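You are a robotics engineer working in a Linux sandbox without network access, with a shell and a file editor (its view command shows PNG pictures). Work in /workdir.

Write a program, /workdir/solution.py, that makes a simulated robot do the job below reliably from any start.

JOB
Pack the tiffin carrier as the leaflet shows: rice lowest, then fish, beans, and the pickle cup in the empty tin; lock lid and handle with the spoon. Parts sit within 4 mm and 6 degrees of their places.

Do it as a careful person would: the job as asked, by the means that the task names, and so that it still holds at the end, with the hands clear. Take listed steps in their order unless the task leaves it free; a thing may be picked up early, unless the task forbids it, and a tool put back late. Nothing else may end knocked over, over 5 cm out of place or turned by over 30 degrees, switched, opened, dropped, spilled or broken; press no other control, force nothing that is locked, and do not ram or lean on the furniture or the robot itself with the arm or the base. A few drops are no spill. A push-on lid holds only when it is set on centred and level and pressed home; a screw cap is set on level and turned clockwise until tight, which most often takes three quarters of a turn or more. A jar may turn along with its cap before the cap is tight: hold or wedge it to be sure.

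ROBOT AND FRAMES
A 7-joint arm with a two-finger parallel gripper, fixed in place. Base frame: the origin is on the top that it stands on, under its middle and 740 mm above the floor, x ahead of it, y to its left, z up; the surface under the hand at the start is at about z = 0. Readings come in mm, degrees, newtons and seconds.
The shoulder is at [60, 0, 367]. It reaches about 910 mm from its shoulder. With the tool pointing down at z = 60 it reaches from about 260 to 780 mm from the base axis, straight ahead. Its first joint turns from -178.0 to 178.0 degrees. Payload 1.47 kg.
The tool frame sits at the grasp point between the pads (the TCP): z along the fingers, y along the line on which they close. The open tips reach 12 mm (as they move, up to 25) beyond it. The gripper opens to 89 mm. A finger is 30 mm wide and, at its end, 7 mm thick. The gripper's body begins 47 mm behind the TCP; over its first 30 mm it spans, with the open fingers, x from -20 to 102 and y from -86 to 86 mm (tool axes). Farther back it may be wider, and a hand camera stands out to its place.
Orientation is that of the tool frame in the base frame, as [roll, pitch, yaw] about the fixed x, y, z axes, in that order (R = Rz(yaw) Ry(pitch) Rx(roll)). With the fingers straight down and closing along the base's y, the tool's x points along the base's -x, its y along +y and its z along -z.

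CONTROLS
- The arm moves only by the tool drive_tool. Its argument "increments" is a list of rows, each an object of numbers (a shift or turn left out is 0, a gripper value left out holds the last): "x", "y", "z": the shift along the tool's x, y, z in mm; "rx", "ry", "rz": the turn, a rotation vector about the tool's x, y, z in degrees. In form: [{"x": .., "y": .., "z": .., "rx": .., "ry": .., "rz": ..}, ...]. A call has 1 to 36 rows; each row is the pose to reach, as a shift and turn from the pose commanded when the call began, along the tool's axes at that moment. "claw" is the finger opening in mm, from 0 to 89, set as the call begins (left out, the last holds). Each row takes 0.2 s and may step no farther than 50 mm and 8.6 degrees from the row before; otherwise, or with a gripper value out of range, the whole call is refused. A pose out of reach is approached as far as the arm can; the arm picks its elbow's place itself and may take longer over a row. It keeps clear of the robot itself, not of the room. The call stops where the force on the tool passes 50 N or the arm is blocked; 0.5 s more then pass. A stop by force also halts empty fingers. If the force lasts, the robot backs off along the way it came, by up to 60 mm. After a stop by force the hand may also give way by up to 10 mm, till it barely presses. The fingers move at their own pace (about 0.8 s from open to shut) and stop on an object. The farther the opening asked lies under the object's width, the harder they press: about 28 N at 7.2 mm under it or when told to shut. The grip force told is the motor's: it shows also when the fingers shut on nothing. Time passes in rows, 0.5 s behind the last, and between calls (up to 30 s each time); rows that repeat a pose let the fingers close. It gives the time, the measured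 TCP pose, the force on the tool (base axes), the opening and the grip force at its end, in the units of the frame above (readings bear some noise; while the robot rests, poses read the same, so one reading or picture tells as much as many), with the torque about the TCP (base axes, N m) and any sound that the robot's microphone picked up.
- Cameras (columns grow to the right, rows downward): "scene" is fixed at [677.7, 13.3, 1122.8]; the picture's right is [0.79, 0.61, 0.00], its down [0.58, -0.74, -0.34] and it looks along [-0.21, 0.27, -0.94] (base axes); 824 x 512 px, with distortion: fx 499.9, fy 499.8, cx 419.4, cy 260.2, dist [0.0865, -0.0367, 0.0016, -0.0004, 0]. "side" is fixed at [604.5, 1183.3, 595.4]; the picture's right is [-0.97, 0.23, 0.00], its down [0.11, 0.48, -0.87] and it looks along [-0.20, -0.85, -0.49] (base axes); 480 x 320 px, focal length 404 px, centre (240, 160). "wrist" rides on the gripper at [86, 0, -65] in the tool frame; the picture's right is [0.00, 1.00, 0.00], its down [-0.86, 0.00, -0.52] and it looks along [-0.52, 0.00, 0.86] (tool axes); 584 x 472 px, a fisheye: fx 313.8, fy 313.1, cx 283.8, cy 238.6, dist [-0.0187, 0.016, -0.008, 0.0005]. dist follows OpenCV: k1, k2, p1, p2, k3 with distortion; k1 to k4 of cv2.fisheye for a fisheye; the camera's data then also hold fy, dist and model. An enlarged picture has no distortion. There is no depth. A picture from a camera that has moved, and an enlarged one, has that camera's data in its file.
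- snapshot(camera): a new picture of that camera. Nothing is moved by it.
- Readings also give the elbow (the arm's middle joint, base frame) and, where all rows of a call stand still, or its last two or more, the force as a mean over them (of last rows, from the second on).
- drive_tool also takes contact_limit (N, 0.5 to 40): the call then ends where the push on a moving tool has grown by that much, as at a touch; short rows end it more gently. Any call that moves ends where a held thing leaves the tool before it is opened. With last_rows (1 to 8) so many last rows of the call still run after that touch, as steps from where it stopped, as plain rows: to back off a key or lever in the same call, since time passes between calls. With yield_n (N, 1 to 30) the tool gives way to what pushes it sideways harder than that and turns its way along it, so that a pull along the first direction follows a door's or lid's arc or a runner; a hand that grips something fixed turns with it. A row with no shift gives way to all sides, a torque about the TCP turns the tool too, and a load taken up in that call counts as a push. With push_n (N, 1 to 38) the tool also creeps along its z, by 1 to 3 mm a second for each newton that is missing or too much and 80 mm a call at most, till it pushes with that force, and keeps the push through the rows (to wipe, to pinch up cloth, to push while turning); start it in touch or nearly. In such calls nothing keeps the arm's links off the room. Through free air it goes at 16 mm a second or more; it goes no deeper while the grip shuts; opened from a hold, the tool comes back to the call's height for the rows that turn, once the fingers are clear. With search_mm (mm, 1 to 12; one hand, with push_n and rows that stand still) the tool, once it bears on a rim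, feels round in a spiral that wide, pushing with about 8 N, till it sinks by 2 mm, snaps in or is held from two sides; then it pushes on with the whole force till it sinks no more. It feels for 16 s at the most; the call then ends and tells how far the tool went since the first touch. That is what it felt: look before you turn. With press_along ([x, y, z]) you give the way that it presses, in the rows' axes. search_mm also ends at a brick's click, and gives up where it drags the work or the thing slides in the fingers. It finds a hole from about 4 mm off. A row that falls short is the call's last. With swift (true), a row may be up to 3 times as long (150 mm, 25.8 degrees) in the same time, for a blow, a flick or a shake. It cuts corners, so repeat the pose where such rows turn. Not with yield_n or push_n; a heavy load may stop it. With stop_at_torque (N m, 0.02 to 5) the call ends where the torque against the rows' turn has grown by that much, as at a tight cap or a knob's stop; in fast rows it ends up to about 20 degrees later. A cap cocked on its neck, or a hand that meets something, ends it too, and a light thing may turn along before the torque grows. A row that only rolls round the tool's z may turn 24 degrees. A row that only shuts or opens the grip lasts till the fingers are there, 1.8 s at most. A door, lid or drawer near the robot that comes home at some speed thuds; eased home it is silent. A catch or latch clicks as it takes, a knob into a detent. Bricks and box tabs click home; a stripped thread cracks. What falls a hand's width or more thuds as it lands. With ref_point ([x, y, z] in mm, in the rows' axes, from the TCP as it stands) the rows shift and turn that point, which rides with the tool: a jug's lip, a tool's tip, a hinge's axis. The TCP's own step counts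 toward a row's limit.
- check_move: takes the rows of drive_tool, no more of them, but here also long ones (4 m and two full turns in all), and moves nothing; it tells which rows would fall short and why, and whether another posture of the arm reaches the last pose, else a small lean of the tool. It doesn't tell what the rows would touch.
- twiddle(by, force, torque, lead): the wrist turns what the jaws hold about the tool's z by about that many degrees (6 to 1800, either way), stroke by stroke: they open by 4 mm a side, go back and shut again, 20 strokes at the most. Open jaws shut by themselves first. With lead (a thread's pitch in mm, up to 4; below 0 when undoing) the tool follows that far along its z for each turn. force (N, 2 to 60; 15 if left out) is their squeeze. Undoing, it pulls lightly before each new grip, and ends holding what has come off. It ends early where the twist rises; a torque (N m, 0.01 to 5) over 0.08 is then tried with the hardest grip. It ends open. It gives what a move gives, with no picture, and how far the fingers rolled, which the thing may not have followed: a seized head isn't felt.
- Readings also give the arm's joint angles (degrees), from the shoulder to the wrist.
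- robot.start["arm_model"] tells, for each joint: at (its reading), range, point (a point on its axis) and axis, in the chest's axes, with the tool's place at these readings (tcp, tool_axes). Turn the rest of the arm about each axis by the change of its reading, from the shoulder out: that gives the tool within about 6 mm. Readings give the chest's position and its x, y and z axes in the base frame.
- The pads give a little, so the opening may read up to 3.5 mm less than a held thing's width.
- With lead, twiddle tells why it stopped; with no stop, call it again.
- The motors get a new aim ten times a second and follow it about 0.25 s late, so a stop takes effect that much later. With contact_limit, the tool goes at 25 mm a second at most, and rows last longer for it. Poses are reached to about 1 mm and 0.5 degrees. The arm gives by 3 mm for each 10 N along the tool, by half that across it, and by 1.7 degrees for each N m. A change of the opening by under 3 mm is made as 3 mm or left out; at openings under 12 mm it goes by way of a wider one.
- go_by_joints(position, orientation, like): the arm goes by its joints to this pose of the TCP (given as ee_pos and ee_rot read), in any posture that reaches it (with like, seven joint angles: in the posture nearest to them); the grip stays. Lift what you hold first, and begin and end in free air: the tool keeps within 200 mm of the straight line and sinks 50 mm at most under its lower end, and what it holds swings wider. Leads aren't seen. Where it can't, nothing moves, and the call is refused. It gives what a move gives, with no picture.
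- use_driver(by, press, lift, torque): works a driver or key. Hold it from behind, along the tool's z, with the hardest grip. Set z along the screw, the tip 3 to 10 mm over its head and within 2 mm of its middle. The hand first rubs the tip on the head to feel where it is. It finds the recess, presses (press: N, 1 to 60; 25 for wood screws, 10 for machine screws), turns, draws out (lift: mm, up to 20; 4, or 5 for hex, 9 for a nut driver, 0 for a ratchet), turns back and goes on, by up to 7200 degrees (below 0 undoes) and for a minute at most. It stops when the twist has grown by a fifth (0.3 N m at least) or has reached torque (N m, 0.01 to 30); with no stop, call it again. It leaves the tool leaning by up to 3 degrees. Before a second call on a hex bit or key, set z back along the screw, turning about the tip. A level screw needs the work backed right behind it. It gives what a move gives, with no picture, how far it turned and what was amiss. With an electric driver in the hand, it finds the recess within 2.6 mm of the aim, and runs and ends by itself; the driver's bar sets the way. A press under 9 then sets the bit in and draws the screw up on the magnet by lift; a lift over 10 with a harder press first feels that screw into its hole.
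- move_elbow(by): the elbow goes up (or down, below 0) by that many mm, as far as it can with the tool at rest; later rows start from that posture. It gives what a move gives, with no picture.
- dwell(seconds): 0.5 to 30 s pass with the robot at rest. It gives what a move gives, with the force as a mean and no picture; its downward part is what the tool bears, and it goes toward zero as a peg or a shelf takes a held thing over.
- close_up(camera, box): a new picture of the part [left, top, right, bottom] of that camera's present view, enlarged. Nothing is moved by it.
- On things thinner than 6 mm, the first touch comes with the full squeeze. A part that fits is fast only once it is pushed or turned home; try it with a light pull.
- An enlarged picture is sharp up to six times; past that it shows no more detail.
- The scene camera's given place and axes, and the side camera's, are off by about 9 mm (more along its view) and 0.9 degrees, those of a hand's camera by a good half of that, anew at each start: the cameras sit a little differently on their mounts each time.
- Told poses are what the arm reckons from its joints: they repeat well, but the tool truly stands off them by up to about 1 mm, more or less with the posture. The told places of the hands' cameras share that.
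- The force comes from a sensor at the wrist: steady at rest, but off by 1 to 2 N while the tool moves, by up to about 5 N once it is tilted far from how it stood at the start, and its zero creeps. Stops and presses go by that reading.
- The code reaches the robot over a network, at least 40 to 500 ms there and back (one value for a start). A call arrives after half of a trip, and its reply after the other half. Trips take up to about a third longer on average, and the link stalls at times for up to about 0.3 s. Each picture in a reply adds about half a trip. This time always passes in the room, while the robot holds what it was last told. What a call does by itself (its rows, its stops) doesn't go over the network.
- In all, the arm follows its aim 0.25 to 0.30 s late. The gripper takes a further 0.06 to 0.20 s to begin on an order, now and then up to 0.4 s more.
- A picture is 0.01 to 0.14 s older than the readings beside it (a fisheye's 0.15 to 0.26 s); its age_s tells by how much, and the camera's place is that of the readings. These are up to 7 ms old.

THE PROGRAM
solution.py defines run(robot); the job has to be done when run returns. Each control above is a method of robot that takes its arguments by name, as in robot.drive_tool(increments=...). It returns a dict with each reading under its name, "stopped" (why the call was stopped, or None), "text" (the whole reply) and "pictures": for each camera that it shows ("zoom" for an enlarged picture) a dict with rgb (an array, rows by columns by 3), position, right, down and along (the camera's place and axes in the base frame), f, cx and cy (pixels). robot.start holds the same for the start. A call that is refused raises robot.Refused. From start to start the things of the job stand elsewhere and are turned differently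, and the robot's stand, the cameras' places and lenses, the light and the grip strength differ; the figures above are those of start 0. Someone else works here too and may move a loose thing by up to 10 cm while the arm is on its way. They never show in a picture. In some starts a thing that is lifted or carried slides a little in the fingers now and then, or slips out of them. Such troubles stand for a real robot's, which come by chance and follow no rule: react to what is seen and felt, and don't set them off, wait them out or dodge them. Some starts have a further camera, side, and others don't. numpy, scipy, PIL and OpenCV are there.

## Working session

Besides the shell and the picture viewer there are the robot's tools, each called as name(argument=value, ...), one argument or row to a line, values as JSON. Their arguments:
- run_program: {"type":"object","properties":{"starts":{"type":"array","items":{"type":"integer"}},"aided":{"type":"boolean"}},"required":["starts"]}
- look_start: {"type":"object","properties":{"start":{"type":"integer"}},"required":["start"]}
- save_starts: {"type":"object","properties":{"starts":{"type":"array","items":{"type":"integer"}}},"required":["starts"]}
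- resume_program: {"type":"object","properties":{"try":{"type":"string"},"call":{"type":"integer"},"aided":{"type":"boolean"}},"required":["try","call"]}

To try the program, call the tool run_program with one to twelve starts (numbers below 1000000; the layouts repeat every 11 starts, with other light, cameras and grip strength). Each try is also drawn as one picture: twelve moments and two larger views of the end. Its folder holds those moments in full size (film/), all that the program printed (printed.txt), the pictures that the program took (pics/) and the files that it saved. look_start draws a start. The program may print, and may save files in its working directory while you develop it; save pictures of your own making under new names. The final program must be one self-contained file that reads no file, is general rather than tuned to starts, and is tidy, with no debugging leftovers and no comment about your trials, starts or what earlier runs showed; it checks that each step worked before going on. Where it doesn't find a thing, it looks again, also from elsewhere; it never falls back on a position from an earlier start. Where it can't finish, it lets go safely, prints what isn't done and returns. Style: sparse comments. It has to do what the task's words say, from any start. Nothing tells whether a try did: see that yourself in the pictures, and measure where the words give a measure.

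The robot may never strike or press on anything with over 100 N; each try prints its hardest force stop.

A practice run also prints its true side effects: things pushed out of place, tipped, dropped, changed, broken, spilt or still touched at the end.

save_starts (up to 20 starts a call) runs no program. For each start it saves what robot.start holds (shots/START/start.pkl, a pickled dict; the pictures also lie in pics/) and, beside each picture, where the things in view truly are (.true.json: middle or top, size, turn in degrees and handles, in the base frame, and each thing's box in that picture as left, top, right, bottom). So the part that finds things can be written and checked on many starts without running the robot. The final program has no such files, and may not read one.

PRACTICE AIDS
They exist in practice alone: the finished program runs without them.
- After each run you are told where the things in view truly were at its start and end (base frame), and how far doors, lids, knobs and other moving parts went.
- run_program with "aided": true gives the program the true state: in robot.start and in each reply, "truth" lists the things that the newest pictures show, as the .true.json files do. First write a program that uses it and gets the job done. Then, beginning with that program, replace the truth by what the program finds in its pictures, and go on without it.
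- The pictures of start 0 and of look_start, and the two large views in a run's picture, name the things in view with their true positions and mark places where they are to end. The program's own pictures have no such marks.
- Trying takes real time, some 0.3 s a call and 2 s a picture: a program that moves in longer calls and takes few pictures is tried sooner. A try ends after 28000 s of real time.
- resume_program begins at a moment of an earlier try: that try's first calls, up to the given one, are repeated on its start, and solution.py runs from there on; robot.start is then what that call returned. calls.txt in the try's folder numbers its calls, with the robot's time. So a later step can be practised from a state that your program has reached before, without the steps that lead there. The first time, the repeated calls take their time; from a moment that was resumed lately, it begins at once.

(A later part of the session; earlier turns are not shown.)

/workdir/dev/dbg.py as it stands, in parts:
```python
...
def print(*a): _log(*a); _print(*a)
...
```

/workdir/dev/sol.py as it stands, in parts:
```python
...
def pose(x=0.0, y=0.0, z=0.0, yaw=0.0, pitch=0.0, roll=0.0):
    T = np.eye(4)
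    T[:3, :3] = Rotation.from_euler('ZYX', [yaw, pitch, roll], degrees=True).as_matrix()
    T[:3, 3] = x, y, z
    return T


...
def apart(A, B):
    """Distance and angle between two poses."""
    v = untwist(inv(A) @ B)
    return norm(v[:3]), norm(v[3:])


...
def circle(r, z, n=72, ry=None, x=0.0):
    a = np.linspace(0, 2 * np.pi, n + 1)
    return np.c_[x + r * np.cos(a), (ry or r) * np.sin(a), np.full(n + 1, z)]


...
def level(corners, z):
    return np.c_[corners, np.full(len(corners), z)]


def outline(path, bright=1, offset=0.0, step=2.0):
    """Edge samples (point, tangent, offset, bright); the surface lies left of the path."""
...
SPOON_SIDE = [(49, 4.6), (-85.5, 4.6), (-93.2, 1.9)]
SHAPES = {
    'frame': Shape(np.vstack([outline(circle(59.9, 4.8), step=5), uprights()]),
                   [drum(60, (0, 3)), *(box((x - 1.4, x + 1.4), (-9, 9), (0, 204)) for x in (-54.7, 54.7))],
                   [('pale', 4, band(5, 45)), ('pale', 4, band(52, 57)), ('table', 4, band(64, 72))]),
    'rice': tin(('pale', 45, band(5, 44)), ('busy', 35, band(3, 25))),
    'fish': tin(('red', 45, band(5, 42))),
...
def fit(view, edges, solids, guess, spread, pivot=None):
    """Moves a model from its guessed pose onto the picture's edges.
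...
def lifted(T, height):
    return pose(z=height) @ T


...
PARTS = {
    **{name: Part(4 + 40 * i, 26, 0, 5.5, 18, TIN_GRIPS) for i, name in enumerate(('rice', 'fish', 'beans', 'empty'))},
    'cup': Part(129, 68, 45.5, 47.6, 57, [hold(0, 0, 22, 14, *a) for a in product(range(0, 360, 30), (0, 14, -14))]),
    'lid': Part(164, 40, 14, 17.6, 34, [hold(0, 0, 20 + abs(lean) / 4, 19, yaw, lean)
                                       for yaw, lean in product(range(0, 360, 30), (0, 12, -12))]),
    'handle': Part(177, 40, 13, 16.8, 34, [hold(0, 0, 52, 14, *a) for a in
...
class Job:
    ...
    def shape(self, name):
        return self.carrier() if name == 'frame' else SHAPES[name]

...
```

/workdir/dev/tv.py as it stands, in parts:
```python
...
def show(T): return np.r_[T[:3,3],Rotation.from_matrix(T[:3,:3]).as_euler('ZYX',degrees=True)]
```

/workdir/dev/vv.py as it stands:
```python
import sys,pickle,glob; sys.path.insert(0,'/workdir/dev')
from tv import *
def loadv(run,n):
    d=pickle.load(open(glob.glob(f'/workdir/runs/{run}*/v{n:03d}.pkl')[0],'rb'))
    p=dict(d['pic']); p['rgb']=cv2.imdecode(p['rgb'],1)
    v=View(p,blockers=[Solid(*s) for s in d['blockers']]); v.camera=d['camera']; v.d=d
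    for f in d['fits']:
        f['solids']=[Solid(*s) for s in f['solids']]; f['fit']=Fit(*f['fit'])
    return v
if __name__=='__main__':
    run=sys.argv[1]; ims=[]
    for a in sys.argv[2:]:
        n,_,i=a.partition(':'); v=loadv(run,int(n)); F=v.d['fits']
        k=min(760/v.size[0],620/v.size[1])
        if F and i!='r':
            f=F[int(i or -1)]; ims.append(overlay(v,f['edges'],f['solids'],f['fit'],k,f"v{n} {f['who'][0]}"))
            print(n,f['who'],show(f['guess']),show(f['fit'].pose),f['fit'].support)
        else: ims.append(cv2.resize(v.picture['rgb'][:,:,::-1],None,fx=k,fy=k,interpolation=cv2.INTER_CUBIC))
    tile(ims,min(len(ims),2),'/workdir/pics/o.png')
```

View /workdir/pics/o.png

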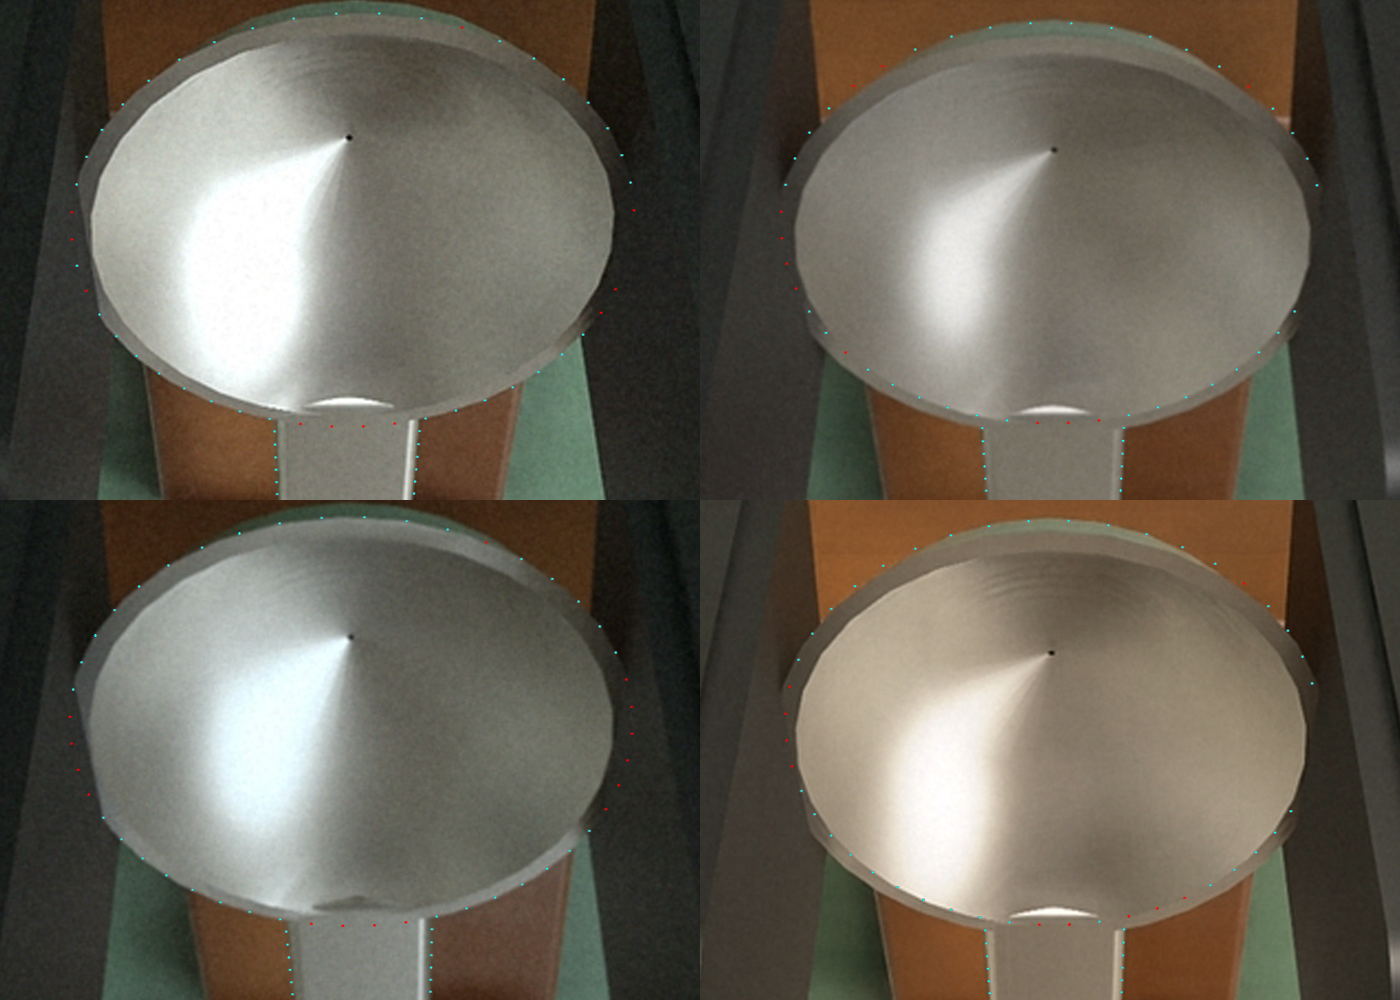

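```bash
cd /workdir; cat > dev/t_sp3.py <<'EOF'
from vv import *
import re
S=SHAPES['spoon']
BOWL=np.vstack([outline(circle(22.6*k,8,48,15.1*k,72.4),0,step=9) for k in (1,.93)])
SHAFT=outline(level(SPOON_SIDE + [(x, -y) for x, y in SPOON_SIDE[::-1]], 7.5),0,step=5)
G=PARTS['spoon'].grips[0]
def run_(v,edges,grasp,yaw):
    tool=v.d['tool']; guess=tool@grasp; piv=guess@pose(72.4,0,7)
    R=[fit(v,edges,S.solids,lifted(piv@pose(pitch=-sag)@inv(piv)@guess,-drop),[1.5,.4,1.5,.7,1.5,yaw],piv) for drop,sag in product((0,4,8),(0,5))]
    r=max(R,key=lambda r:r.support-.004*apart(guess,r.pose)[0])
    r=fit(v,edges,S.solids,r.pose,[1,.4,1,.5,1,yaw],r.pose@pose(72.4,0,7))
    return r
for run,ns in [('013_start0',[93]),('013_start1',[98,100,101,105,107,108,112,114,115]),('013_start2',[97,99,100,101,103,104,105,106,107]),('013_start3',[78,80,81,82,83,85,86,87,89,90,91,92]),('014',range(1,19,2))]:
    for n in ns:
        v=loadv(run,n); o=[]
        for e,yaw in ((np.vstack([BOWL,SHAFT]),.7),(BOWL,0)):
            t=time.time(); r=run_(v,e,inv(G),yaw); P=pose(72.4,0,7)
            d=show(inv(v.d['tool']@inv(G)@P)@r.pose@P); o.append('%s %.2f'%(np.round(d,1),r.support))
        tr=v.d['truth'].get('spoon'); print(run[-6:],n,*o,'| world pitch %.1f'%show(r.pose)[4],tr[3],'%.1fs'%(time.time()-t))
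EOF
python3 dev/t_sp3.py | sed 's/  */ /g'
```

```text
start0 93 [-0.5 -0.5 -0.3 -0. 0. -0.1] 0.82 [-0.3 -0.5 -0.2 0. -0.1 -0. ] 0.77 | world pitch -0.0 0 0.2s
start1 98 [-0.9 0.1 -0.8 0.4 -0.2 0.1] 0.76 [-1.2 0.1 -0.9 0. -0.1 -0. ] 0.77 | world pitch -0.0 0 0.2s
start1 100 [-0.5 -0.3 -1. 0.4 -0.8 0.1] 0.59 [-1. -0.3 -1.3 0. -0.5 -0.1] 0.73 | world pitch -0.5 1 0.2s
start1 101 [-1.3 0.2 -1.5 0.3 -0.9 0.1] 0.77 [-0.6 0.3 -1.1 -0. -1.2 0. ] 0.78 | world pitch -1.3 1 0.2s
start1 105 [-1. 0.1 -0.9 0.5 0.2 0. ] 0.76 [-0.3 0.1 -0.5 0. -0.1 -0.1] 0.76 | world pitch -0.3 0 0.2s
start1 107 [-0.9 -0.1 -1. 0.6 -3.7 -0. ] 0.60 [-0.8 -0. -0.9 0. -3.7 -0.1] 0.71 | world pitch -4.1 4 0.2s
start1 108 [-1.1 0. -0.9 0.6 -3.9 0. ] 0.78 [-0.2 0.1 -0.5 0. -4.2 -0.1] 0.76 | world pitch -4.8 5 0.2s
start1 112 [-1.2 -0. -0.8 0. 0.1 0.1] 0.76 [-1.1 -0. -0.7 0. 0.1 0.1] 0.77 | world pitch 0.1 0 0.2s
start1 114 [-0.6 -0.4 -0.4 -0.1 -0.7 0.1] 0.61 [-0.5 -0.4 -0.4 -0. -0.7 0.1] 0.74 | world pitch -0.5 0 0.2s
start1 115 [-0.6 0.1 -0.3 -0.1 -0.8 0.1] 0.77 [-0.4 0.1 -0.2 -0. -1. 0.2] 0.77 | world pitch -0.8 1 0.2s
start2 97 [-0. -0.3 -0.6 0.2 0. 0.2] 0.80 [ 0.2 -0.3 -0.5 -0. -0.1 0.1] 0.79 | world pitch -0.2 0 0.2s
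start2 99 [-0.6 0.1 -0.1 0.2 -0.3 0.2] 0.79 [-0.3 0.1 0.1 -0. -0.5 0.2] 0.75 | world pitch -0.4 0 0.2s
start2 100 [-0.5 -0.1 -0.4 0.1 -0.8 0.2] 0.81 [-0.3 -0.1 -0.3 -0. -0.9 0.1] 0.77 | world pitch -0.6 1 0.2s
start2 101 [-0.7 -0. 0. 0.2 -0.9 0.2] 0.82 [-0.5 -0. 0.1 -0. -1.1 0.1] 0.77 | world pitch -0.9 1 0.2s
start2 103 [-0.5 0.1 -0. 0.1 -1.6 0.2] 0.81 [-0.4 0.1 0. -0. -1.7 0.1] 0.76 | world pitch -1.2 1 0.3s
start2 104 [-0.6 0.2 -0.4 0.2 -1.8 0.2] 0.83 [-0.4 0.2 -0.3 -0. -1.9 0.1] 0.77 | world pitch -0.5 1 0.2s
start2 105 [-0.7 0.1 -0.3 0.2 -2.1 0.2] 0.82 [-0.6 0.1 -0.2 -0. -2.2 0.1] 0.75 | world pitch -0.9 1 0.2s
start2 106 [-0.6 0.1 -0.2 0.2 -2.8 0.1] 0.65 [-0. 0.2 0.1 -0. -3.2 0.1] 0.73 | world pitch -1.2 1 0.2s
start2 107 [-0.5 0.1 -0.3 0.2 -3.1 0.1] 0.66 [ 0. 0.2 0. -0. -3.4 0.1] 0.75 | world pitch -0.6 0 0.2s
start3 78 [-0.7 -0.6 -0. -0.7 0. -0. ] 0.74 [-0.5 -0.6 0. -0. -0.1 0.2] 0.74 | world pitch -0.2 0 0.2s
start3 80 [-0.4 -0.3 -0.2 -0.7 -0.3 -0.1] 0.78 [-0.2 -0.4 -0.1 -0. -0.4 0.1] 0.69 | world pitch -0.9 1 0.2s
start3 81 [-0.5 -0.3 -0.3 -0.8 -0.8 -0.1] 0.69 [-0.4 -0.3 -0.3 -0. -0.8 0.1] 0.68 | world pitch -2.3 2 0.4s
start3 82 [-0.5 -0.5 -0.1 -0.8 -1.1 0. ] 0.72 [-0.5 -0.5 -0.1 -0. -1.2 0.2] 0.68 | world pitch -9.4 9 0.2s
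start3 83 [-0.5 -0.3 -0.3 -0.8 -1.3 -0.1] 0.66 [-0.5 -0.3 -0.3 -0. -1.3 0.1] 0.65 | world pitch -8.5 9 0.2s
start3 85 [-0.9 -0.2 -0.1 -0.7 -2.1 -0. ] 0.69 [-0.9 -0.3 -0.1 -0. -2.1 0.1] 0.66 | world pitch -8.0 8 0.2s
start3 86 [-0.6 -0.2 -0.3 -0.8 -2.2 -0. ] 0.69 [-0.6 -0.2 -0.3 -0. -2.2 0.1] 0.69 | world pitch -1.1 1 0.2s
start3 87 [-0.9 -0.2 -0.1 -0.9 -2.4 -0. ] 0.67 [-0.9 -0.2 -0.1 -0. -2.4 0.2] 0.70 | world pitch -1.3 1 0.2s
start3 89 [-0.6 -0.2 -0.5 -0.7 -3.1 -0. ] 0.74 [ 0.1 -0.3 -0.2 -0. -3.5 0.1] 0.69 | world pitch -8.6 8 0.3s
start3 90 [-0.5 -0.4 -0.2 -0.9 -3.7 -0. ] 0.67 [-0.2 -0.4 0.1 -0. -3.9 0.2] 0.68 | world pitch -1.6 1 0.2s
start3 91 [-0.7 0. -0. -0.8 -3.9 0. ] 0.71 [-0.4 -0. 0.2 -0. -4.2 0.1] 0.66 | world pitch -8.1 8 0.2s
start3 92 [-0.6 0. 0.1 -0.7 -4.6 0. ] 0.75 [-0.4 -0. 0.3 -0. -4.7 0.2] 0.68 | world pitch -9.2 9 0.2s
014 1 [-0.5 0.1 -0.1 0.2 -1. 0.2] 0.80 [-0.3 0.1 0. -0. -1.1 0.1] 0.75 | world pitch -0.9 1 0.2s
014 3 [-0.4 0.2 -0.2 0.2 -1.7 0.1] 0.81 [-0.4 0.2 -0.2 -0. -1.7 0.1] 0.77 | world pitch -1.4 2 0.2s
014 5 [-0.8 -0.1 -0.3 0.3 -0.5 0.1] 0.81 [-0.6 -0.1 -0.2 -0. -0.7 0. ] 0.75 | world pitch -0.3 0 0.3s
014 7 [-0.6 -0.1 -0. 0.2 0.8 0.2] 0.81 [-0.2 -0.1 0.1 0. 0.5 0.1] 0.76 | world pitch 1.2 1 0.2s
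014 9 [-0.2 0.4 0.1 0.2 2.8 0.1] 0.82 [0.1 0.4 0.2 0. 2.5 0. ] 0.78 | world pitch 2.9 3 0.3s
014 11 [-0.4 0. 0.2 0.2 2.3 0.1] 0.82 [0. 0. 0.4 0. 2. 0. ] 0.76 | world pitch 2.0 2 0.2s
014 13 [-0.4 0. 0. 0.2 0.7 0.2] 0.81 [-0.1 0. 0.2 0. 0.5 0.1] 0.75 | world pitch 0.5 1 0.3s
014 15 [-0.6 0. 0. 0.2 -0.2 0.1] 0.81 [-0.4 0.1 0.1 -0. -0.4 0.1] 0.74 | world pitch -0.4 1 0.2s
014 17 [-0.7 -0. -0. 0.2 -1.3 0.2] 0.80 [-0.5 -0. 0. -0. -1.5 0.1] 0.74 | world pitch -1.5 2 0.2s
```

```bash
cd /workdir; grep -E "handle v" runs/013_start2/printed.txt | cut -c1-200 | sed 's/  */ /g' | tail -7; python3 dev/vv.py 013_start2 86 89 > /dev/null; cp pics/o.png pics/a.png;  python3 dev/vv.py 013_start0 95 96 >/dev/null; cp pics/o.png pics/b.png; python3 dev/vv.py 013_start3 94 95 >/dev/null; python3 - <<'EOF'
import cv2,numpy as np
I=[cv2.imread(f'/workdir/pics/{n}.png') for n in 'abo']
w=max(i.shape[1] for i in I)
cv2.imwrite('/workdir/pics/o.png',np.vstack([cv2.copyMakeBorder(i,0,0,0,w-i.shape[1],0) for i in I]))
EOF
```

```text
[255 530] measure handle v83 0.66 [661.8 400. 0.1 55.2] ([661.0, 400.0], 0.0, 55.0, 0)
[265 546] measure handle v85 0.65 [660.5 398.1 0.2 55.5] ([660.0, 397.0], 0.0, 55.0, 0)
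[268 552] measure handle v86 0.67 [661. 398.1 0.1 55.8] ([660.0, 397.0], 0.0, 55.0, 0)
[274 562] grasp handle v87 d=2.0 off [ 0.4 0.1 -1.6 -0.4 -0.1 -0.2] at [661.1 398.2 21.8 55.9 0. -0. ] ([660.0, 398.0], 20.0, 56.0, 0) F [-0.1 0. -1.2] w 16.8
[277 571] grasp handle v89 d=3.0 off [ 0.4 1. -1.9 -2.1 -0.5 -0.1] at [476.5 178.7 267.9 -64. -0. -1.7] ([477.0, 180.0], 263.0, -64.0, 5) F [ 0.1 0.1 -1.3] w 16.8
[281 577] grasp handle v90 d=4.2 off [ 1.2 0.9 0.7 -2.1 -2.1 0.1] at [424.5 133.8 219.1 -63.7 1.7 0.3] ([424.0, 134.0], 218.0, -63.0, 3) F [ 0.2 -0.1 -1.1] w 16.8
[285 582] grasp handle v91 d=0.8 off [ 1.5 0.8 1.2 -2. -2.4 0.2] at [424.9 134.1 221.7 -63.8 0.2 0.3] ([424.0, 135.0], 218.0, -63.0, 4) F [ 0.2 -0.1 -1.3] w 16.8
```

View /workdir/pics/o.png

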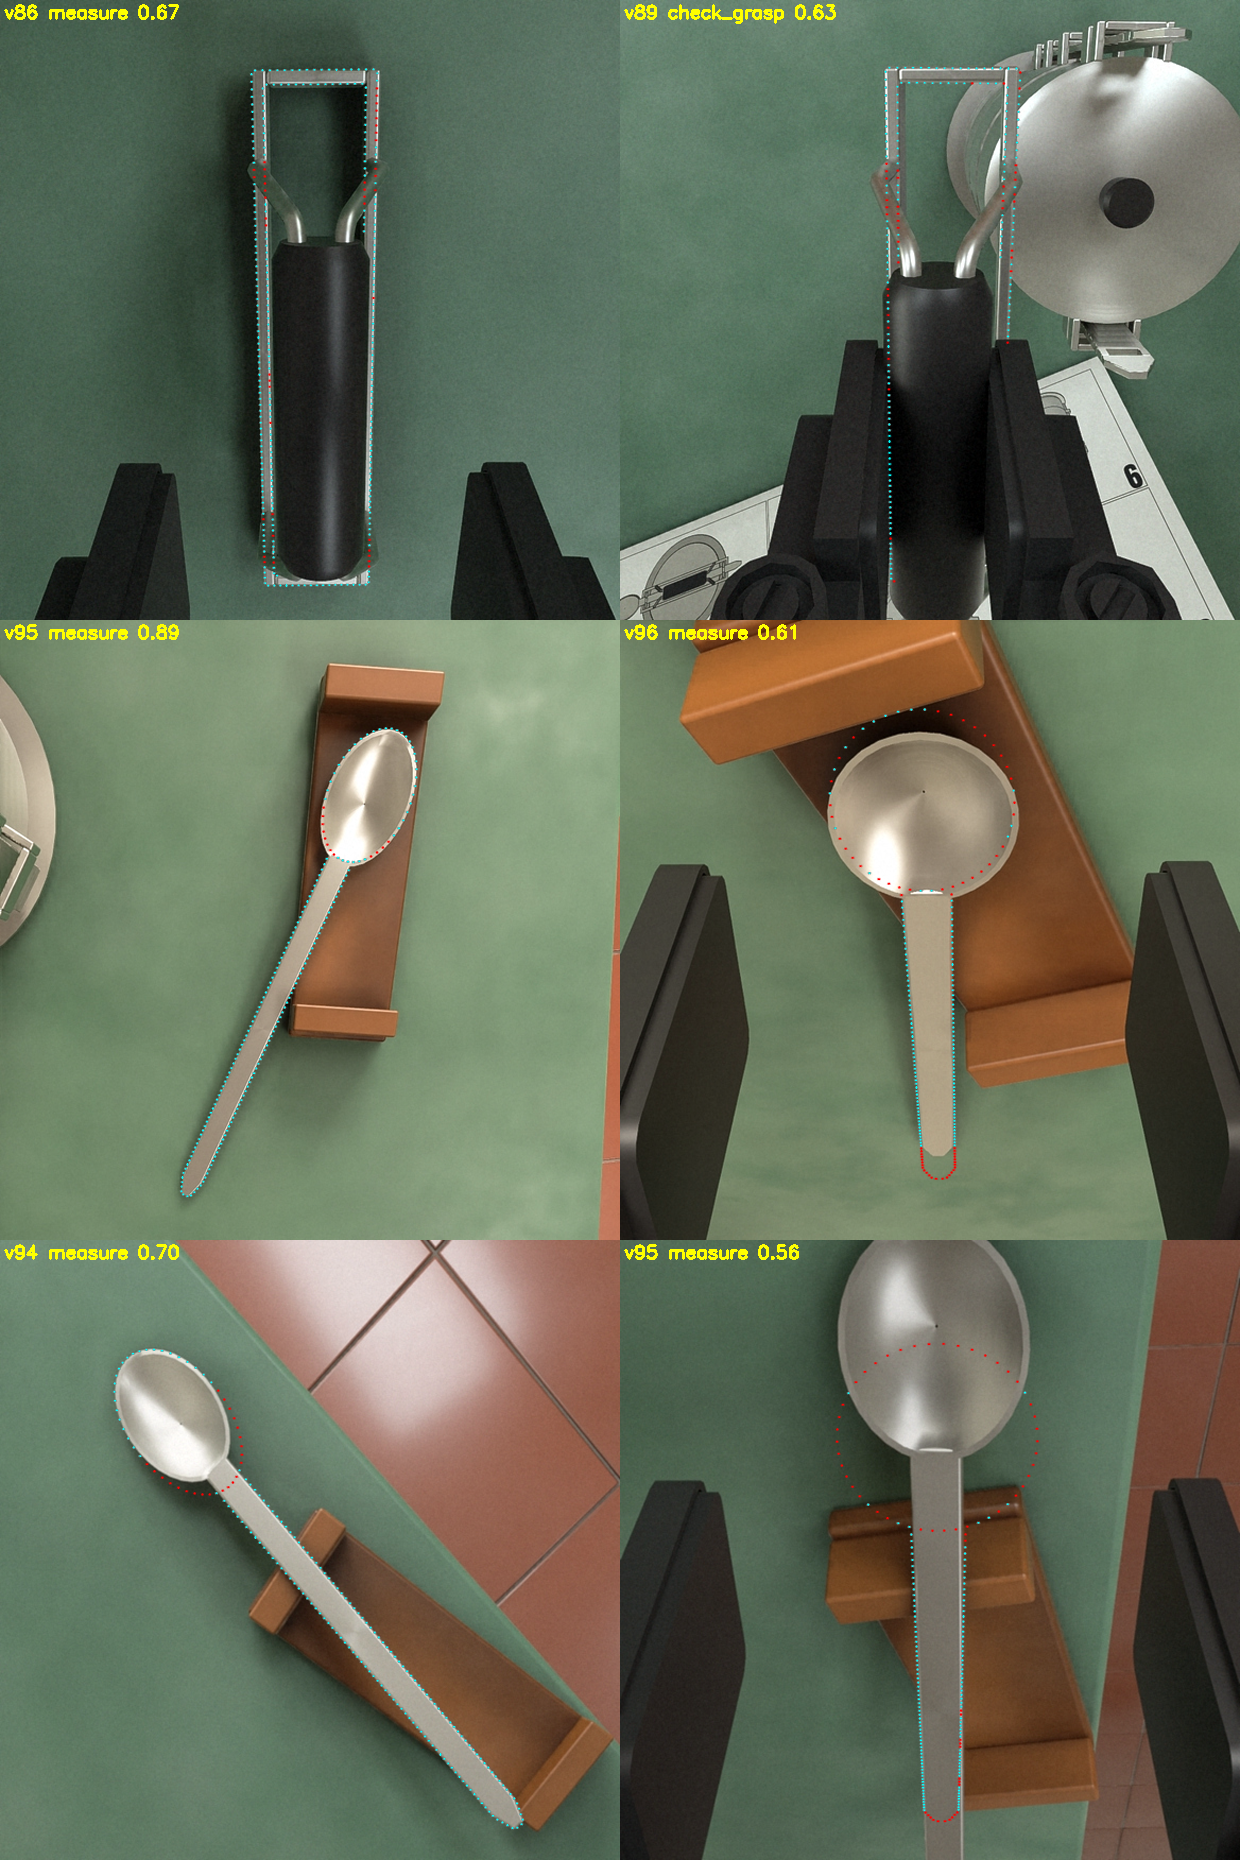

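```bash
cd /workdir; ls; ls src dev; wc -l src/*; cat src/a_geom.py src/b_shapes.py
```

```text
dev
pics
runs
shots
solution.py
src
start0
dev:
build.py
bundle.py
cal.py
col.py
dbg.py
ex1.py
ex2.py
ex3.py
ex4.py
ex5.py
ex6.py
ex_base.py
he5.npy
lay.py
meas.py
mont.py
r1.py
r2.py
r3.py
resume.py
sol.py
t_coarse.py
t_fit.py
t_l4.py
t_plan.py
t_plate.py
t_route.py
t_sp.py
t_sp2.py
t_sp3.py
tv.py
vv.py

src:
a_geom.py
b_shapes.py
c_view.py
d_fit.py
e_plan.py
f_arm.py
g_job.py
   95 src/a_geom.py
   99 src/b_shapes.py
  103 src/c_view.py
   87 src/d_fit.py
  141 src/e_plan.py
  103 src/f_arm.py
  483 src/g_job.py
 1111 total
"""Packs the tiffin carrier: rice, fish, beans, empty tin, pickle cup, lid, handle, spoon.

Lengths are in mm and angles in degrees. Poses are 4x4 matrices. A thing's own frame has
its origin under its middle and its x axis along its ears, uprights or length.
"""
from collections import namedtuple
from functools import cached_property
from itertools import product

import cv2
import numpy as np
from numpy.linalg import inv, norm
from scipy.optimize import least_squares
from scipy.spatial.transform import Rotation

RANDOM = np.random.default_rng(0)


class Trouble(Exception):
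    """A step did not work and has to be begun again."""


# ------------------------------------------------------------------ poses and solids

def pose(x=0.0, y=0.0, z=0.0, yaw=0.0, pitch=0.0, roll=0.0):
    T = np.eye(4)
    T[:3, :3] = Rotation.from_euler('ZYX', [yaw, pitch, roll], degrees=True).as_matrix()
    T[:3, 3] = x, y, z
    return T


def twist(v):
    T = pose(*v[:3])
    T[:3, :3] = Rotation.from_rotvec(v[3:], degrees=True).as_matrix()
    return T


def untwist(T):
    return np.r_[T[:3, 3], Rotation.from_matrix(T[:3, :3]).as_rotvec(degrees=True)]


def apart(A, B):
    """Distance and angle between two poses."""
    v = untwist(inv(A) @ B)
    return norm(v[:3]), norm(v[3:])


def apply(T, points):
    return np.asarray(points, float) @ np.swapaxes(T[..., :3, :3], -1, -2) + T[..., None, :3, 3]


def heading(T):
    return np.degrees(np.arctan2(T[1, 0], T[0, 0]))


def wrap(angle, period=360):
    return (angle + period / 2) % period - period / 2


Solid = namedtuple('Solid', 'at half corner')


def box(x, y, z, corner=0.0, at=np.eye(4)):
    spans = np.array([x, y, z], float)
    return Solid(at @ pose(*spans.mean(1)), np.ptp(spans, axis=1) / 2, corner)


def drum(r, z, at=np.eye(4)):
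    return box((-r, r), (-r, r), z, r, at)


def moved(solids, T):
    return [s._replace(at=T @ s.at) for s in solids]


def circle(r, z, n=72, ry=None, x=0.0):
    a = np.linspace(0, 2 * np.pi, n + 1)
    return np.c_[x + r * np.cos(a), (ry or r) * np.sin(a), np.full(n + 1, z)]


def hull(solid):
    """Points on the top and bottom of a solid."""
    if solid.corner == solid.half[0]:
        return apply(solid.at, np.vstack([circle(solid.corner, z * solid.half[2], 12) for z in (-1, 1)]))
    return apply(solid.at, solid.half * list(product(np.linspace(-1, 1, 5), (-1, 0, 1), (-1, 1))))


def gap(solid, points):
    """Signed distance of points from a box with rounded corners."""
    q = np.abs((points - solid.at[:3, 3]) @ solid.at[:3, :3]) - solid.half

    def join(a, b):
        return np.hypot(np.maximum(a, 0), np.maximum(b, 0)) + np.minimum(np.maximum(a, b), 0)
    return join(join(q[..., 0] + solid.corner, q[..., 1] + solid.corner) - solid.corner, q[..., 2])


# ------------------------------------------------------------------ the things

def level(corners, z):
    return np.c_[corners, np.full(len(corners), z)]


def outline(path, bright=1, offset=0.0, step=2.0):
    """Edge samples (point, tangent, offset, bright); the surface lies left of the path."""
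    path, rows = np.asarray(path, float), []
    for a, b in zip(path, path[1:]):
        n = max(1, round(norm(b - a) / step))
        rows += [[*(a + (b - a) * (i + 0.5) / n), *(b - a) / norm(b - a), offset, bright] for i in range(n)]
    return np.array(rows)


def wire(path, radius, bright=1):
    return np.vstack([outline(path, bright, radius, 4), outline(path[::-1], bright, radius, 4)])


def shifted(edges, T):
    return np.c_[apply(T, edges[:, :3]), edges[:, 3:6] @ T[:3, :3].T, edges[:, 6:]]


def both_ends(*edges):
    edges = np.vstack(edges)
    return np.vstack([edges, shifted(edges, pose(yaw=180))])


def ears(z, start=(49.5, 50), outer=(61.2, 13.4), inner=(58.2, 10.5)):
    def bow(x0, x, y):
        return level([(x0, -y), (x, -y), (x, y), (x0, y)], z)
    return both_ends(outline(bow(start[0], *outer), step=1.5), outline(bow(start[1], *inner)[::-1], step=1.5))


def uprights():
    edges = [outline(level([(53.3, -3), (56.1, -3), (56.1, 3), (53.3, 3), (53.3, -3)], 211.3), step=1)]
    for x, s in product((53.3, 56.1), (-1, 1)):
        edges.append(outline([(x, 9 * s, 10), (x, 9 * s, 170)], 0, step=8))
        edges.append(outline([(x, 9 * s, 170), (x, 9 * s, 201), (x, 3 * s, 211.3)], 0))
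        edges.append(outline([(x, 0, 190.4), (x, 6 * s, 190.4), (x, 6 * s, 197.2), (x, 0, 197.2)], 0))
    return both_ends(*edges)


def band(r0, r1):
    return np.vstack([circle(r, 0, 48)[1:, :2] for r in np.linspace(r0, r1, 5)])


def field(x, y, mirror=False):
    points = np.array(list(product(np.linspace(*x, 25), np.linspace(*y, 5))))
    return np.vstack([points, -points]) if mirror else points


def tin(*patches):
    return Shape(np.vstack([wire(circle(48.65, 43.9), 1.4), ears(38.3)]),
                 [drum(50, (0, 44)), box((-61, 61), (-13, 13), (30, 37.5))],
                 [*patches, ('table', 45, band(54, 62))])


def sheet(z):
    return -95 + 148 * z / 265


# edges: for exact fits; solids: for clearance and hiding; patches: colours for the rough search.
Shape = namedtuple('Shape', 'edges solids patches turns', defaults=[(0,)])
SPOON_SIDE = [(49, 4.6), (-85.5, 4.6), (-93.2, 1.9)]
SHAPES = {
    'frame': Shape(np.vstack([outline(circle(59.9, 4.8), step=5), uprights()]),
                   [drum(60, (0, 3)), *(box((x - 1.4, x + 1.4), (-9, 9), (0, 204)) for x in (-54.7, 54.7))],
                   [('pale', 4, band(5, 45)), ('pale', 4, band(52, 57)), ('table', 4, band(64, 72))]),
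    'rice': tin(('pale', 45, band(5, 44)), ('busy', 35, band(3, 25))),
    'fish': tin(('red', 45, band(5, 42))),
    'beans': tin(('green', 45, band(5, 42))),
    'empty': tin(('pale', 45, band(28, 46)), ('plain', 35, band(2, 20))),
    'cup': Shape(wire(circle(22.9, 29, 48), 1.1), [drum(24, (0, 29))],
                 [('red', 30, band(2, 17)), ('table', 30, band(28, 36))]),
    'lid': Shape(np.vstack([outline(circle(50.1, 10), step=4), ears(10.3)]),
                 [drum(50, (0, 9)), box((-61, 61), (-13, 13), (4, 9.5)), drum(9, (9, 25))],
                 [('pale', 10, band(18, 46)), ('dark', 22, band(1, 5)), ('table', 10, band(54, 62))]),
    'handle': Shape(ears(11.6, (0, 0), (61, 13.1), (58.2, 10.8)),
                    [box((-61, 61), (-13, 13), (0, 11)), box((-33, 33), (-8.5, 8.5), (43.5, 60.5))],
                    [('dark', 55, field((-28, 28), (-3, 3))), ('table', 12, field((-55, 55), (26, 34), True)),
                     ('busy', 12, field((45, 60), (-12, 12), True)), ('table', 12, field((68, 76), (-12, 12), True))],
                    range(0, 180, 8)),
    'spoon': Shape(np.vstack([outline(circle(22.6, 8, 48, 15.1, 72.4)),
                              outline(level(SPOON_SIDE + [(x, -y) for x, y in SPOON_SIDE[::-1]], 7.5))]),
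                   [box((-94, 50), (-4.5, 4.5), (5, 7)), box((50, 94), (-15, 15), (0, 7), 15)],
                   [('pale', 8, field((58, 86), (-7, 7))), ('pale', 8, field((-88, 48), (-1.5, 1.5))),
                    ('unpale', 8, field((-45, 45), (10, 16), True)), ('table', 8, field((-90, 90), (26, 32), True))],
                   range(0, 360, 4)),
    'leaflet': Shape(None, [box((-215, 215), (-8, 8), (0, 308), at=pose(y=-95, roll=-29.2)),
                            box((-215, 215), (-40, 4), (0, 268), at=pose(y=97, roll=9.4))],
                     [*((colour, z, field((-200, 200), (sheet(z) - 3, sheet(z) + 3)))
                        for colour, z in (('pale', 10), ('print', 70), ('print', 150), ('pale', 255))),
                      ('table', 0, field((-200, 200), (-115, -105))),
                      *(('unpale', 60, field((s * 220, s * 235), (sheet(60) - 25, sheet(60) + 25))) for s in (-1, 1))],
                     range(0, 360, 4)),
}
```

```bash
cd /workdir; cat src/c_view.py src/d_fit.py
```

```text
# ------------------------------------------------------------------ pictures

UNSEEN = 0.4


def soft(x, width):
    return 0.5 + 0.5 * np.tanh(x / width)


def blur(image, sigma):
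    return cv2.GaussianBlur(image, (0, 0), sigma)


def sample(image, uv, outside=0.0):
    uv = np.clip(uv, -9, 9999).astype(np.float32)
    return cv2.remap(image, uv[..., 0], uv[..., 1], cv2.INTER_LINEAR, borderValue=outside)


class View:
    """A picture with its camera, and the solids that stand in the way of it."""

    def __init__(self, picture, correction=np.eye(4), blockers=()):
        self.picture, self.blockers = picture, list(blockers)
        self.told = pose(*picture['position'])
        self.told[:3, :3] = Rotation.from_matrix(np.c_[picture['right'], picture['down'], picture['along']]).as_matrix()
        self.camera = self.told @ correction
        self.size = np.array(picture['rgb'].shape[1::-1])

    def project(self, points, camera=None):
        p, camera = self.picture, self.camera if camera is None else camera
        X = (points - camera[:3, 3]) @ camera[:3, :3]
        xy = X[..., :2] / np.maximum(X[..., 2:], 1e-3)
        r, k = np.maximum(norm(xy, axis=-1, keepdims=True), 1e-9), p.get('dist')
        if k is not None and p.get('model') == 'fisheye':
            a = np.arctan(r)
            xy = xy / r * a * np.polyval([*k[3::-1], 1], a * a)
        elif k is not None:
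            xy = xy * np.polyval([k[1], k[0], 1], np.minimum(r, 1.3) ** 2)
        return xy * [p['f'], p.get('fy', p['f'])] + [p['cx'], p['cy']]

    def sees(self, points, solids=()):
        uv = self.project(points)
        ray = self.camera[:3, 3] - points
        length = norm(ray, axis=1, keepdims=True)
        trail = points[:, None] + (ray / length)[:, None] * np.geomspace(1.5, length, 48, axis=1)
        clear = ((uv > 4) & (uv < self.size - 5)).all(1)
        for solid in [*solids, *self.blockers]:
            clear &= gap(solid, trail).min(1) > -0.7
        return clear

    @cached_property
    def log(self):
        return np.log(blur(self.picture['rgb'].astype(np.float32), 0.8) + 8)

    @cached_property
    def colours(self):
        """How well each pixel matches each colour; the table sets white balance and exposure."""
        red, light, blue = np.moveaxis(self.log, 2, 0)
        green, warm = light - (red + blue) / 2, (red - blue) / 2
        table = (green > 0.14) & (np.abs(warm) < 0.2)
        if table.any():
            warm, light = warm - np.median(warm[table]), light - np.median(light[table])
        detail = blur(np.abs(light - blur(light, 2)), 2)
        noise = np.median(detail[table]) if table.any() else 0.0
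        grey = soft(0.12 - green, 0.04) * soft(0.26 - warm, 0.06)
        maps = dict(table=soft(green - 0.11, 0.04) * soft(0.14 - warm, 0.05),
                    pale=grey * soft(light + 0.3, 0.12),
                    dark=soft(0.16 - green, 0.06) * soft(0.3 - warm, 0.08) * soft(-0.3 - light, 0.15),
                    red=soft(warm - 0.5, 0.12) * soft(0.25 - green, 0.1),
                    green=soft(green - 0.18, 0.08) * soft(warm - 0.13, 0.05),
                    busy=soft(detail - noise - 0.012, 0.012))
        maps.update(unpale=1 - maps['pale'], plain=1 - maps['busy'],
                    print=maps['pale'] * np.minimum(1, 2.5 * blur(maps['busy'], 8)))
        hidden = np.zeros(light.shape, np.uint8)
        for solid in self.blockers:
            uv = np.clip(self.project(hull(solid)), -2000, 2000).astype(np.int32)
            cv2.fillConvexPoly(hidden, cv2.convexHull(uv), 1)
        return {name: np.where(hidden, UNSEEN, image).astype(np.float32) for name, image in maps.items()}

    def search(self, patches, yaws, z0=0.0, cell=4):
        """The few best places for a pattern of colour patches, as (score, pose)."""
        x, y = np.meshgrid(np.arange(-250, 1000, cell), np.arange(-900, 1000, cell))
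        plans = [sample(self.colours[colour], self.project(np.dstack([x, y, np.full(x.shape, z0 + z)])), UNSEEN)
                 for colour, z, _ in patches]
        best, turn = np.zeros(x.shape, np.float32), np.zeros(x.shape)
        for yaw in yaws:
            score = 1.0
            for plan, (_, _, points) in zip(plans, patches):
                cells = np.rint(points @ pose(yaw=yaw)[:2, :2].T / cell).astype(int)
                n = np.abs(cells).max()
                kernel = np.zeros((2 * n + 1, 2 * n + 1), np.float32)
                np.add.at(kernel, (cells[:, 1] + n, cells[:, 0] + n), 1 / len(cells))
                score = score * cv2.filter2D(plan, -1, kernel)
            turn[score > best] = yaw
            best = np.maximum(best, score)
        found = []
        for _ in range(4):
            i = np.unravel_index(best.argmax(), best.shape)
            found.append((float(best[i]), pose(x[i], y[i], z0, turn[i])))
            best[np.hypot(x - x[i], y - y[i]) < 60] = 0
        return found


# ------------------------------------------------------------------ exact fits to edges

Fit = namedtuple('Fit', 'pose support edges pixels')
FLAT = np.array([1, 1, 0, 0, 0, 1.0])


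def trace(view, edges):
    """Pixel, outward normal and pixels per mm of edge samples given in the base frame."""
    uv = view.project(edges[:, :3])
    along = view.project(edges[:, :3] + 0.1 * edges[:, 3:6]) - uv
    normal = along[:, ::-1] * [-1, 1] / (norm(along, axis=1, keepdims=True) + 1e-9)
    scale = view.picture['f'] / ((edges[:, :3] - view.camera[:3, 3]) @ view.camera[:3, 2])
    return uv + normal * (scale * edges[:, 6])[:, None], normal, scale


def crossings(view, uv, normal, bright, span):
    """Strength and exact place of the edges met along each normal, for steps from -span to span."""
    steps = np.arange(-span - 2, span + 3)
    line = uv[:, None] + steps[:, None] * normal[:, None]
    side = (normal[:, ::-1] * [1, -1])[:, None]
    log = np.mean([sample(view.log, line + k * side, (4, 4, 4)) for k in (-3, -1.5, 0, 1.5, 3)], 0)
    metal = 2 * log.min(2) - 1.2 * log.max(2)
    change = norm(log[:, :-2] - log[:, 2:], axis=2) / np.sqrt(3)
    rise = np.where(bright[:, None] > 0, np.maximum(metal[:, :-2] - metal[:, 2:], 0.25 * change), change)
    a, b, c = rise[:, :-2], rise[:, 1:-1], rise[:, 2:]
    peak = (b > a) & (b >= c)
    return peak * b ** 2 / (b ** 2 + 0.05 ** 2), steps[2:-2] + peak * (c - a) / (4 * b - 2 * a - 2 * c + 1e-9)


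def fit(view, edges, solids, guess, spread, pivot=None):
    """Moves a model from its guessed pose onto the picture's edges.

    spread: how far it may be off along and about the axes of pivot (its own, if none).
    """
    pivot, spread = guess if pivot is None else pivot, np.array(spread, float)
    edges = edges[view.sees(apply(guess, edges[:, :3]), moved(solids, guess))]
    if len(edges) < 25:
        return Fit(guess, 0.0, edges[:0], np.zeros((0, 2)))
    rows, state = np.arange(len(edges)), np.zeros(6)

    def placed(s):
        return pivot @ twist(s * spread) @ inv(pivot) @ guess

    for width in (1, 0.6, 0.35, 0.2, 0.1, 0, 0, 0, 0):
        uv, normal, scale = trace(view, shifted(edges, placed(state)))
        slope = np.stack([((trace(view, shifted(edges, placed(state + 0.01 * e)))[0] - uv) * normal).sum(1) * 100
                          for e in np.eye(6)], 1)
        play = width * np.median(norm(slope, axis=1))
        slack = max(0.3 * play, 0.3 * np.median(scale), 1.0)
        span = int(3 * (play + slack)) + 2
        strength, place = crossings(view, uv, normal, edges[:, 7], span)
        if width:
            near = np.zeros_like(strength)
            for k in range(-int(2 * slack), int(2 * slack) + 1):
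                near = np.maximum(near, np.roll(strength, k, 1) * np.exp(-0.5 * (k / slack) ** 2))
            tries = RANDOM.normal(size=(2500, 6)) * width * (spread > 0)
            tries[0] = 0
            score = near[rows, np.clip(np.rint(tries @ slope.T).astype(int) + span, 0, 2 * span)].mean(1)
            state = state + tries[np.argmax(score - 0.002 * ((state + tries) ** 2).sum(1))]
        else:
            weight = strength * np.exp(-0.5 * (place / slack) ** 2)
            pick = weight.argmax(1)
            weight, miss = weight[rows, pick], place[rows, pick]
            weighted = slope.T * weight / (8 * slack ** 2)
            state = state + np.linalg.solve(weighted @ slope + np.eye(6), weighted @ miss - state)
    good = weight > 0.3
    return Fit(placed(state), weight.mean(), edges[good], (uv + normal * miss[:, None])[good])


def fit_any_turn(view, edges, solids, guess):
    """As fit, for a round thing whose turn is not known."""
    on_circles = np.abs((edges[:, :2] * edges[:, 3:5]).sum(1)) + np.abs(edges[:, 5]) < 1e-6
    centred = fit(view, edges[on_circles], solids, guess, [8, 8, 0, 0, 0, 0]).pose

    def support(T):
        model = shifted(edges, T)
        model = model[view.sees(model[:, :3], moved(solids, T))]
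        if len(model) < 25:
            return 0.0
        uv, normal, scale = trace(view, model)
        span = int(np.median(scale)) + 1
        strength, place = crossings(view, uv, normal, model[:, 7], span)
        return (strength * np.exp(-(place / span) ** 2)).max(1).mean()
    turns = sorted((centred @ pose(yaw=yaw) for yaw in range(0, 180, 3)), key=support)
    return max((fit(view, edges, solids, T, 2 * FLAT) for T in turns[-3:]), key=lambda f: f.support)
```

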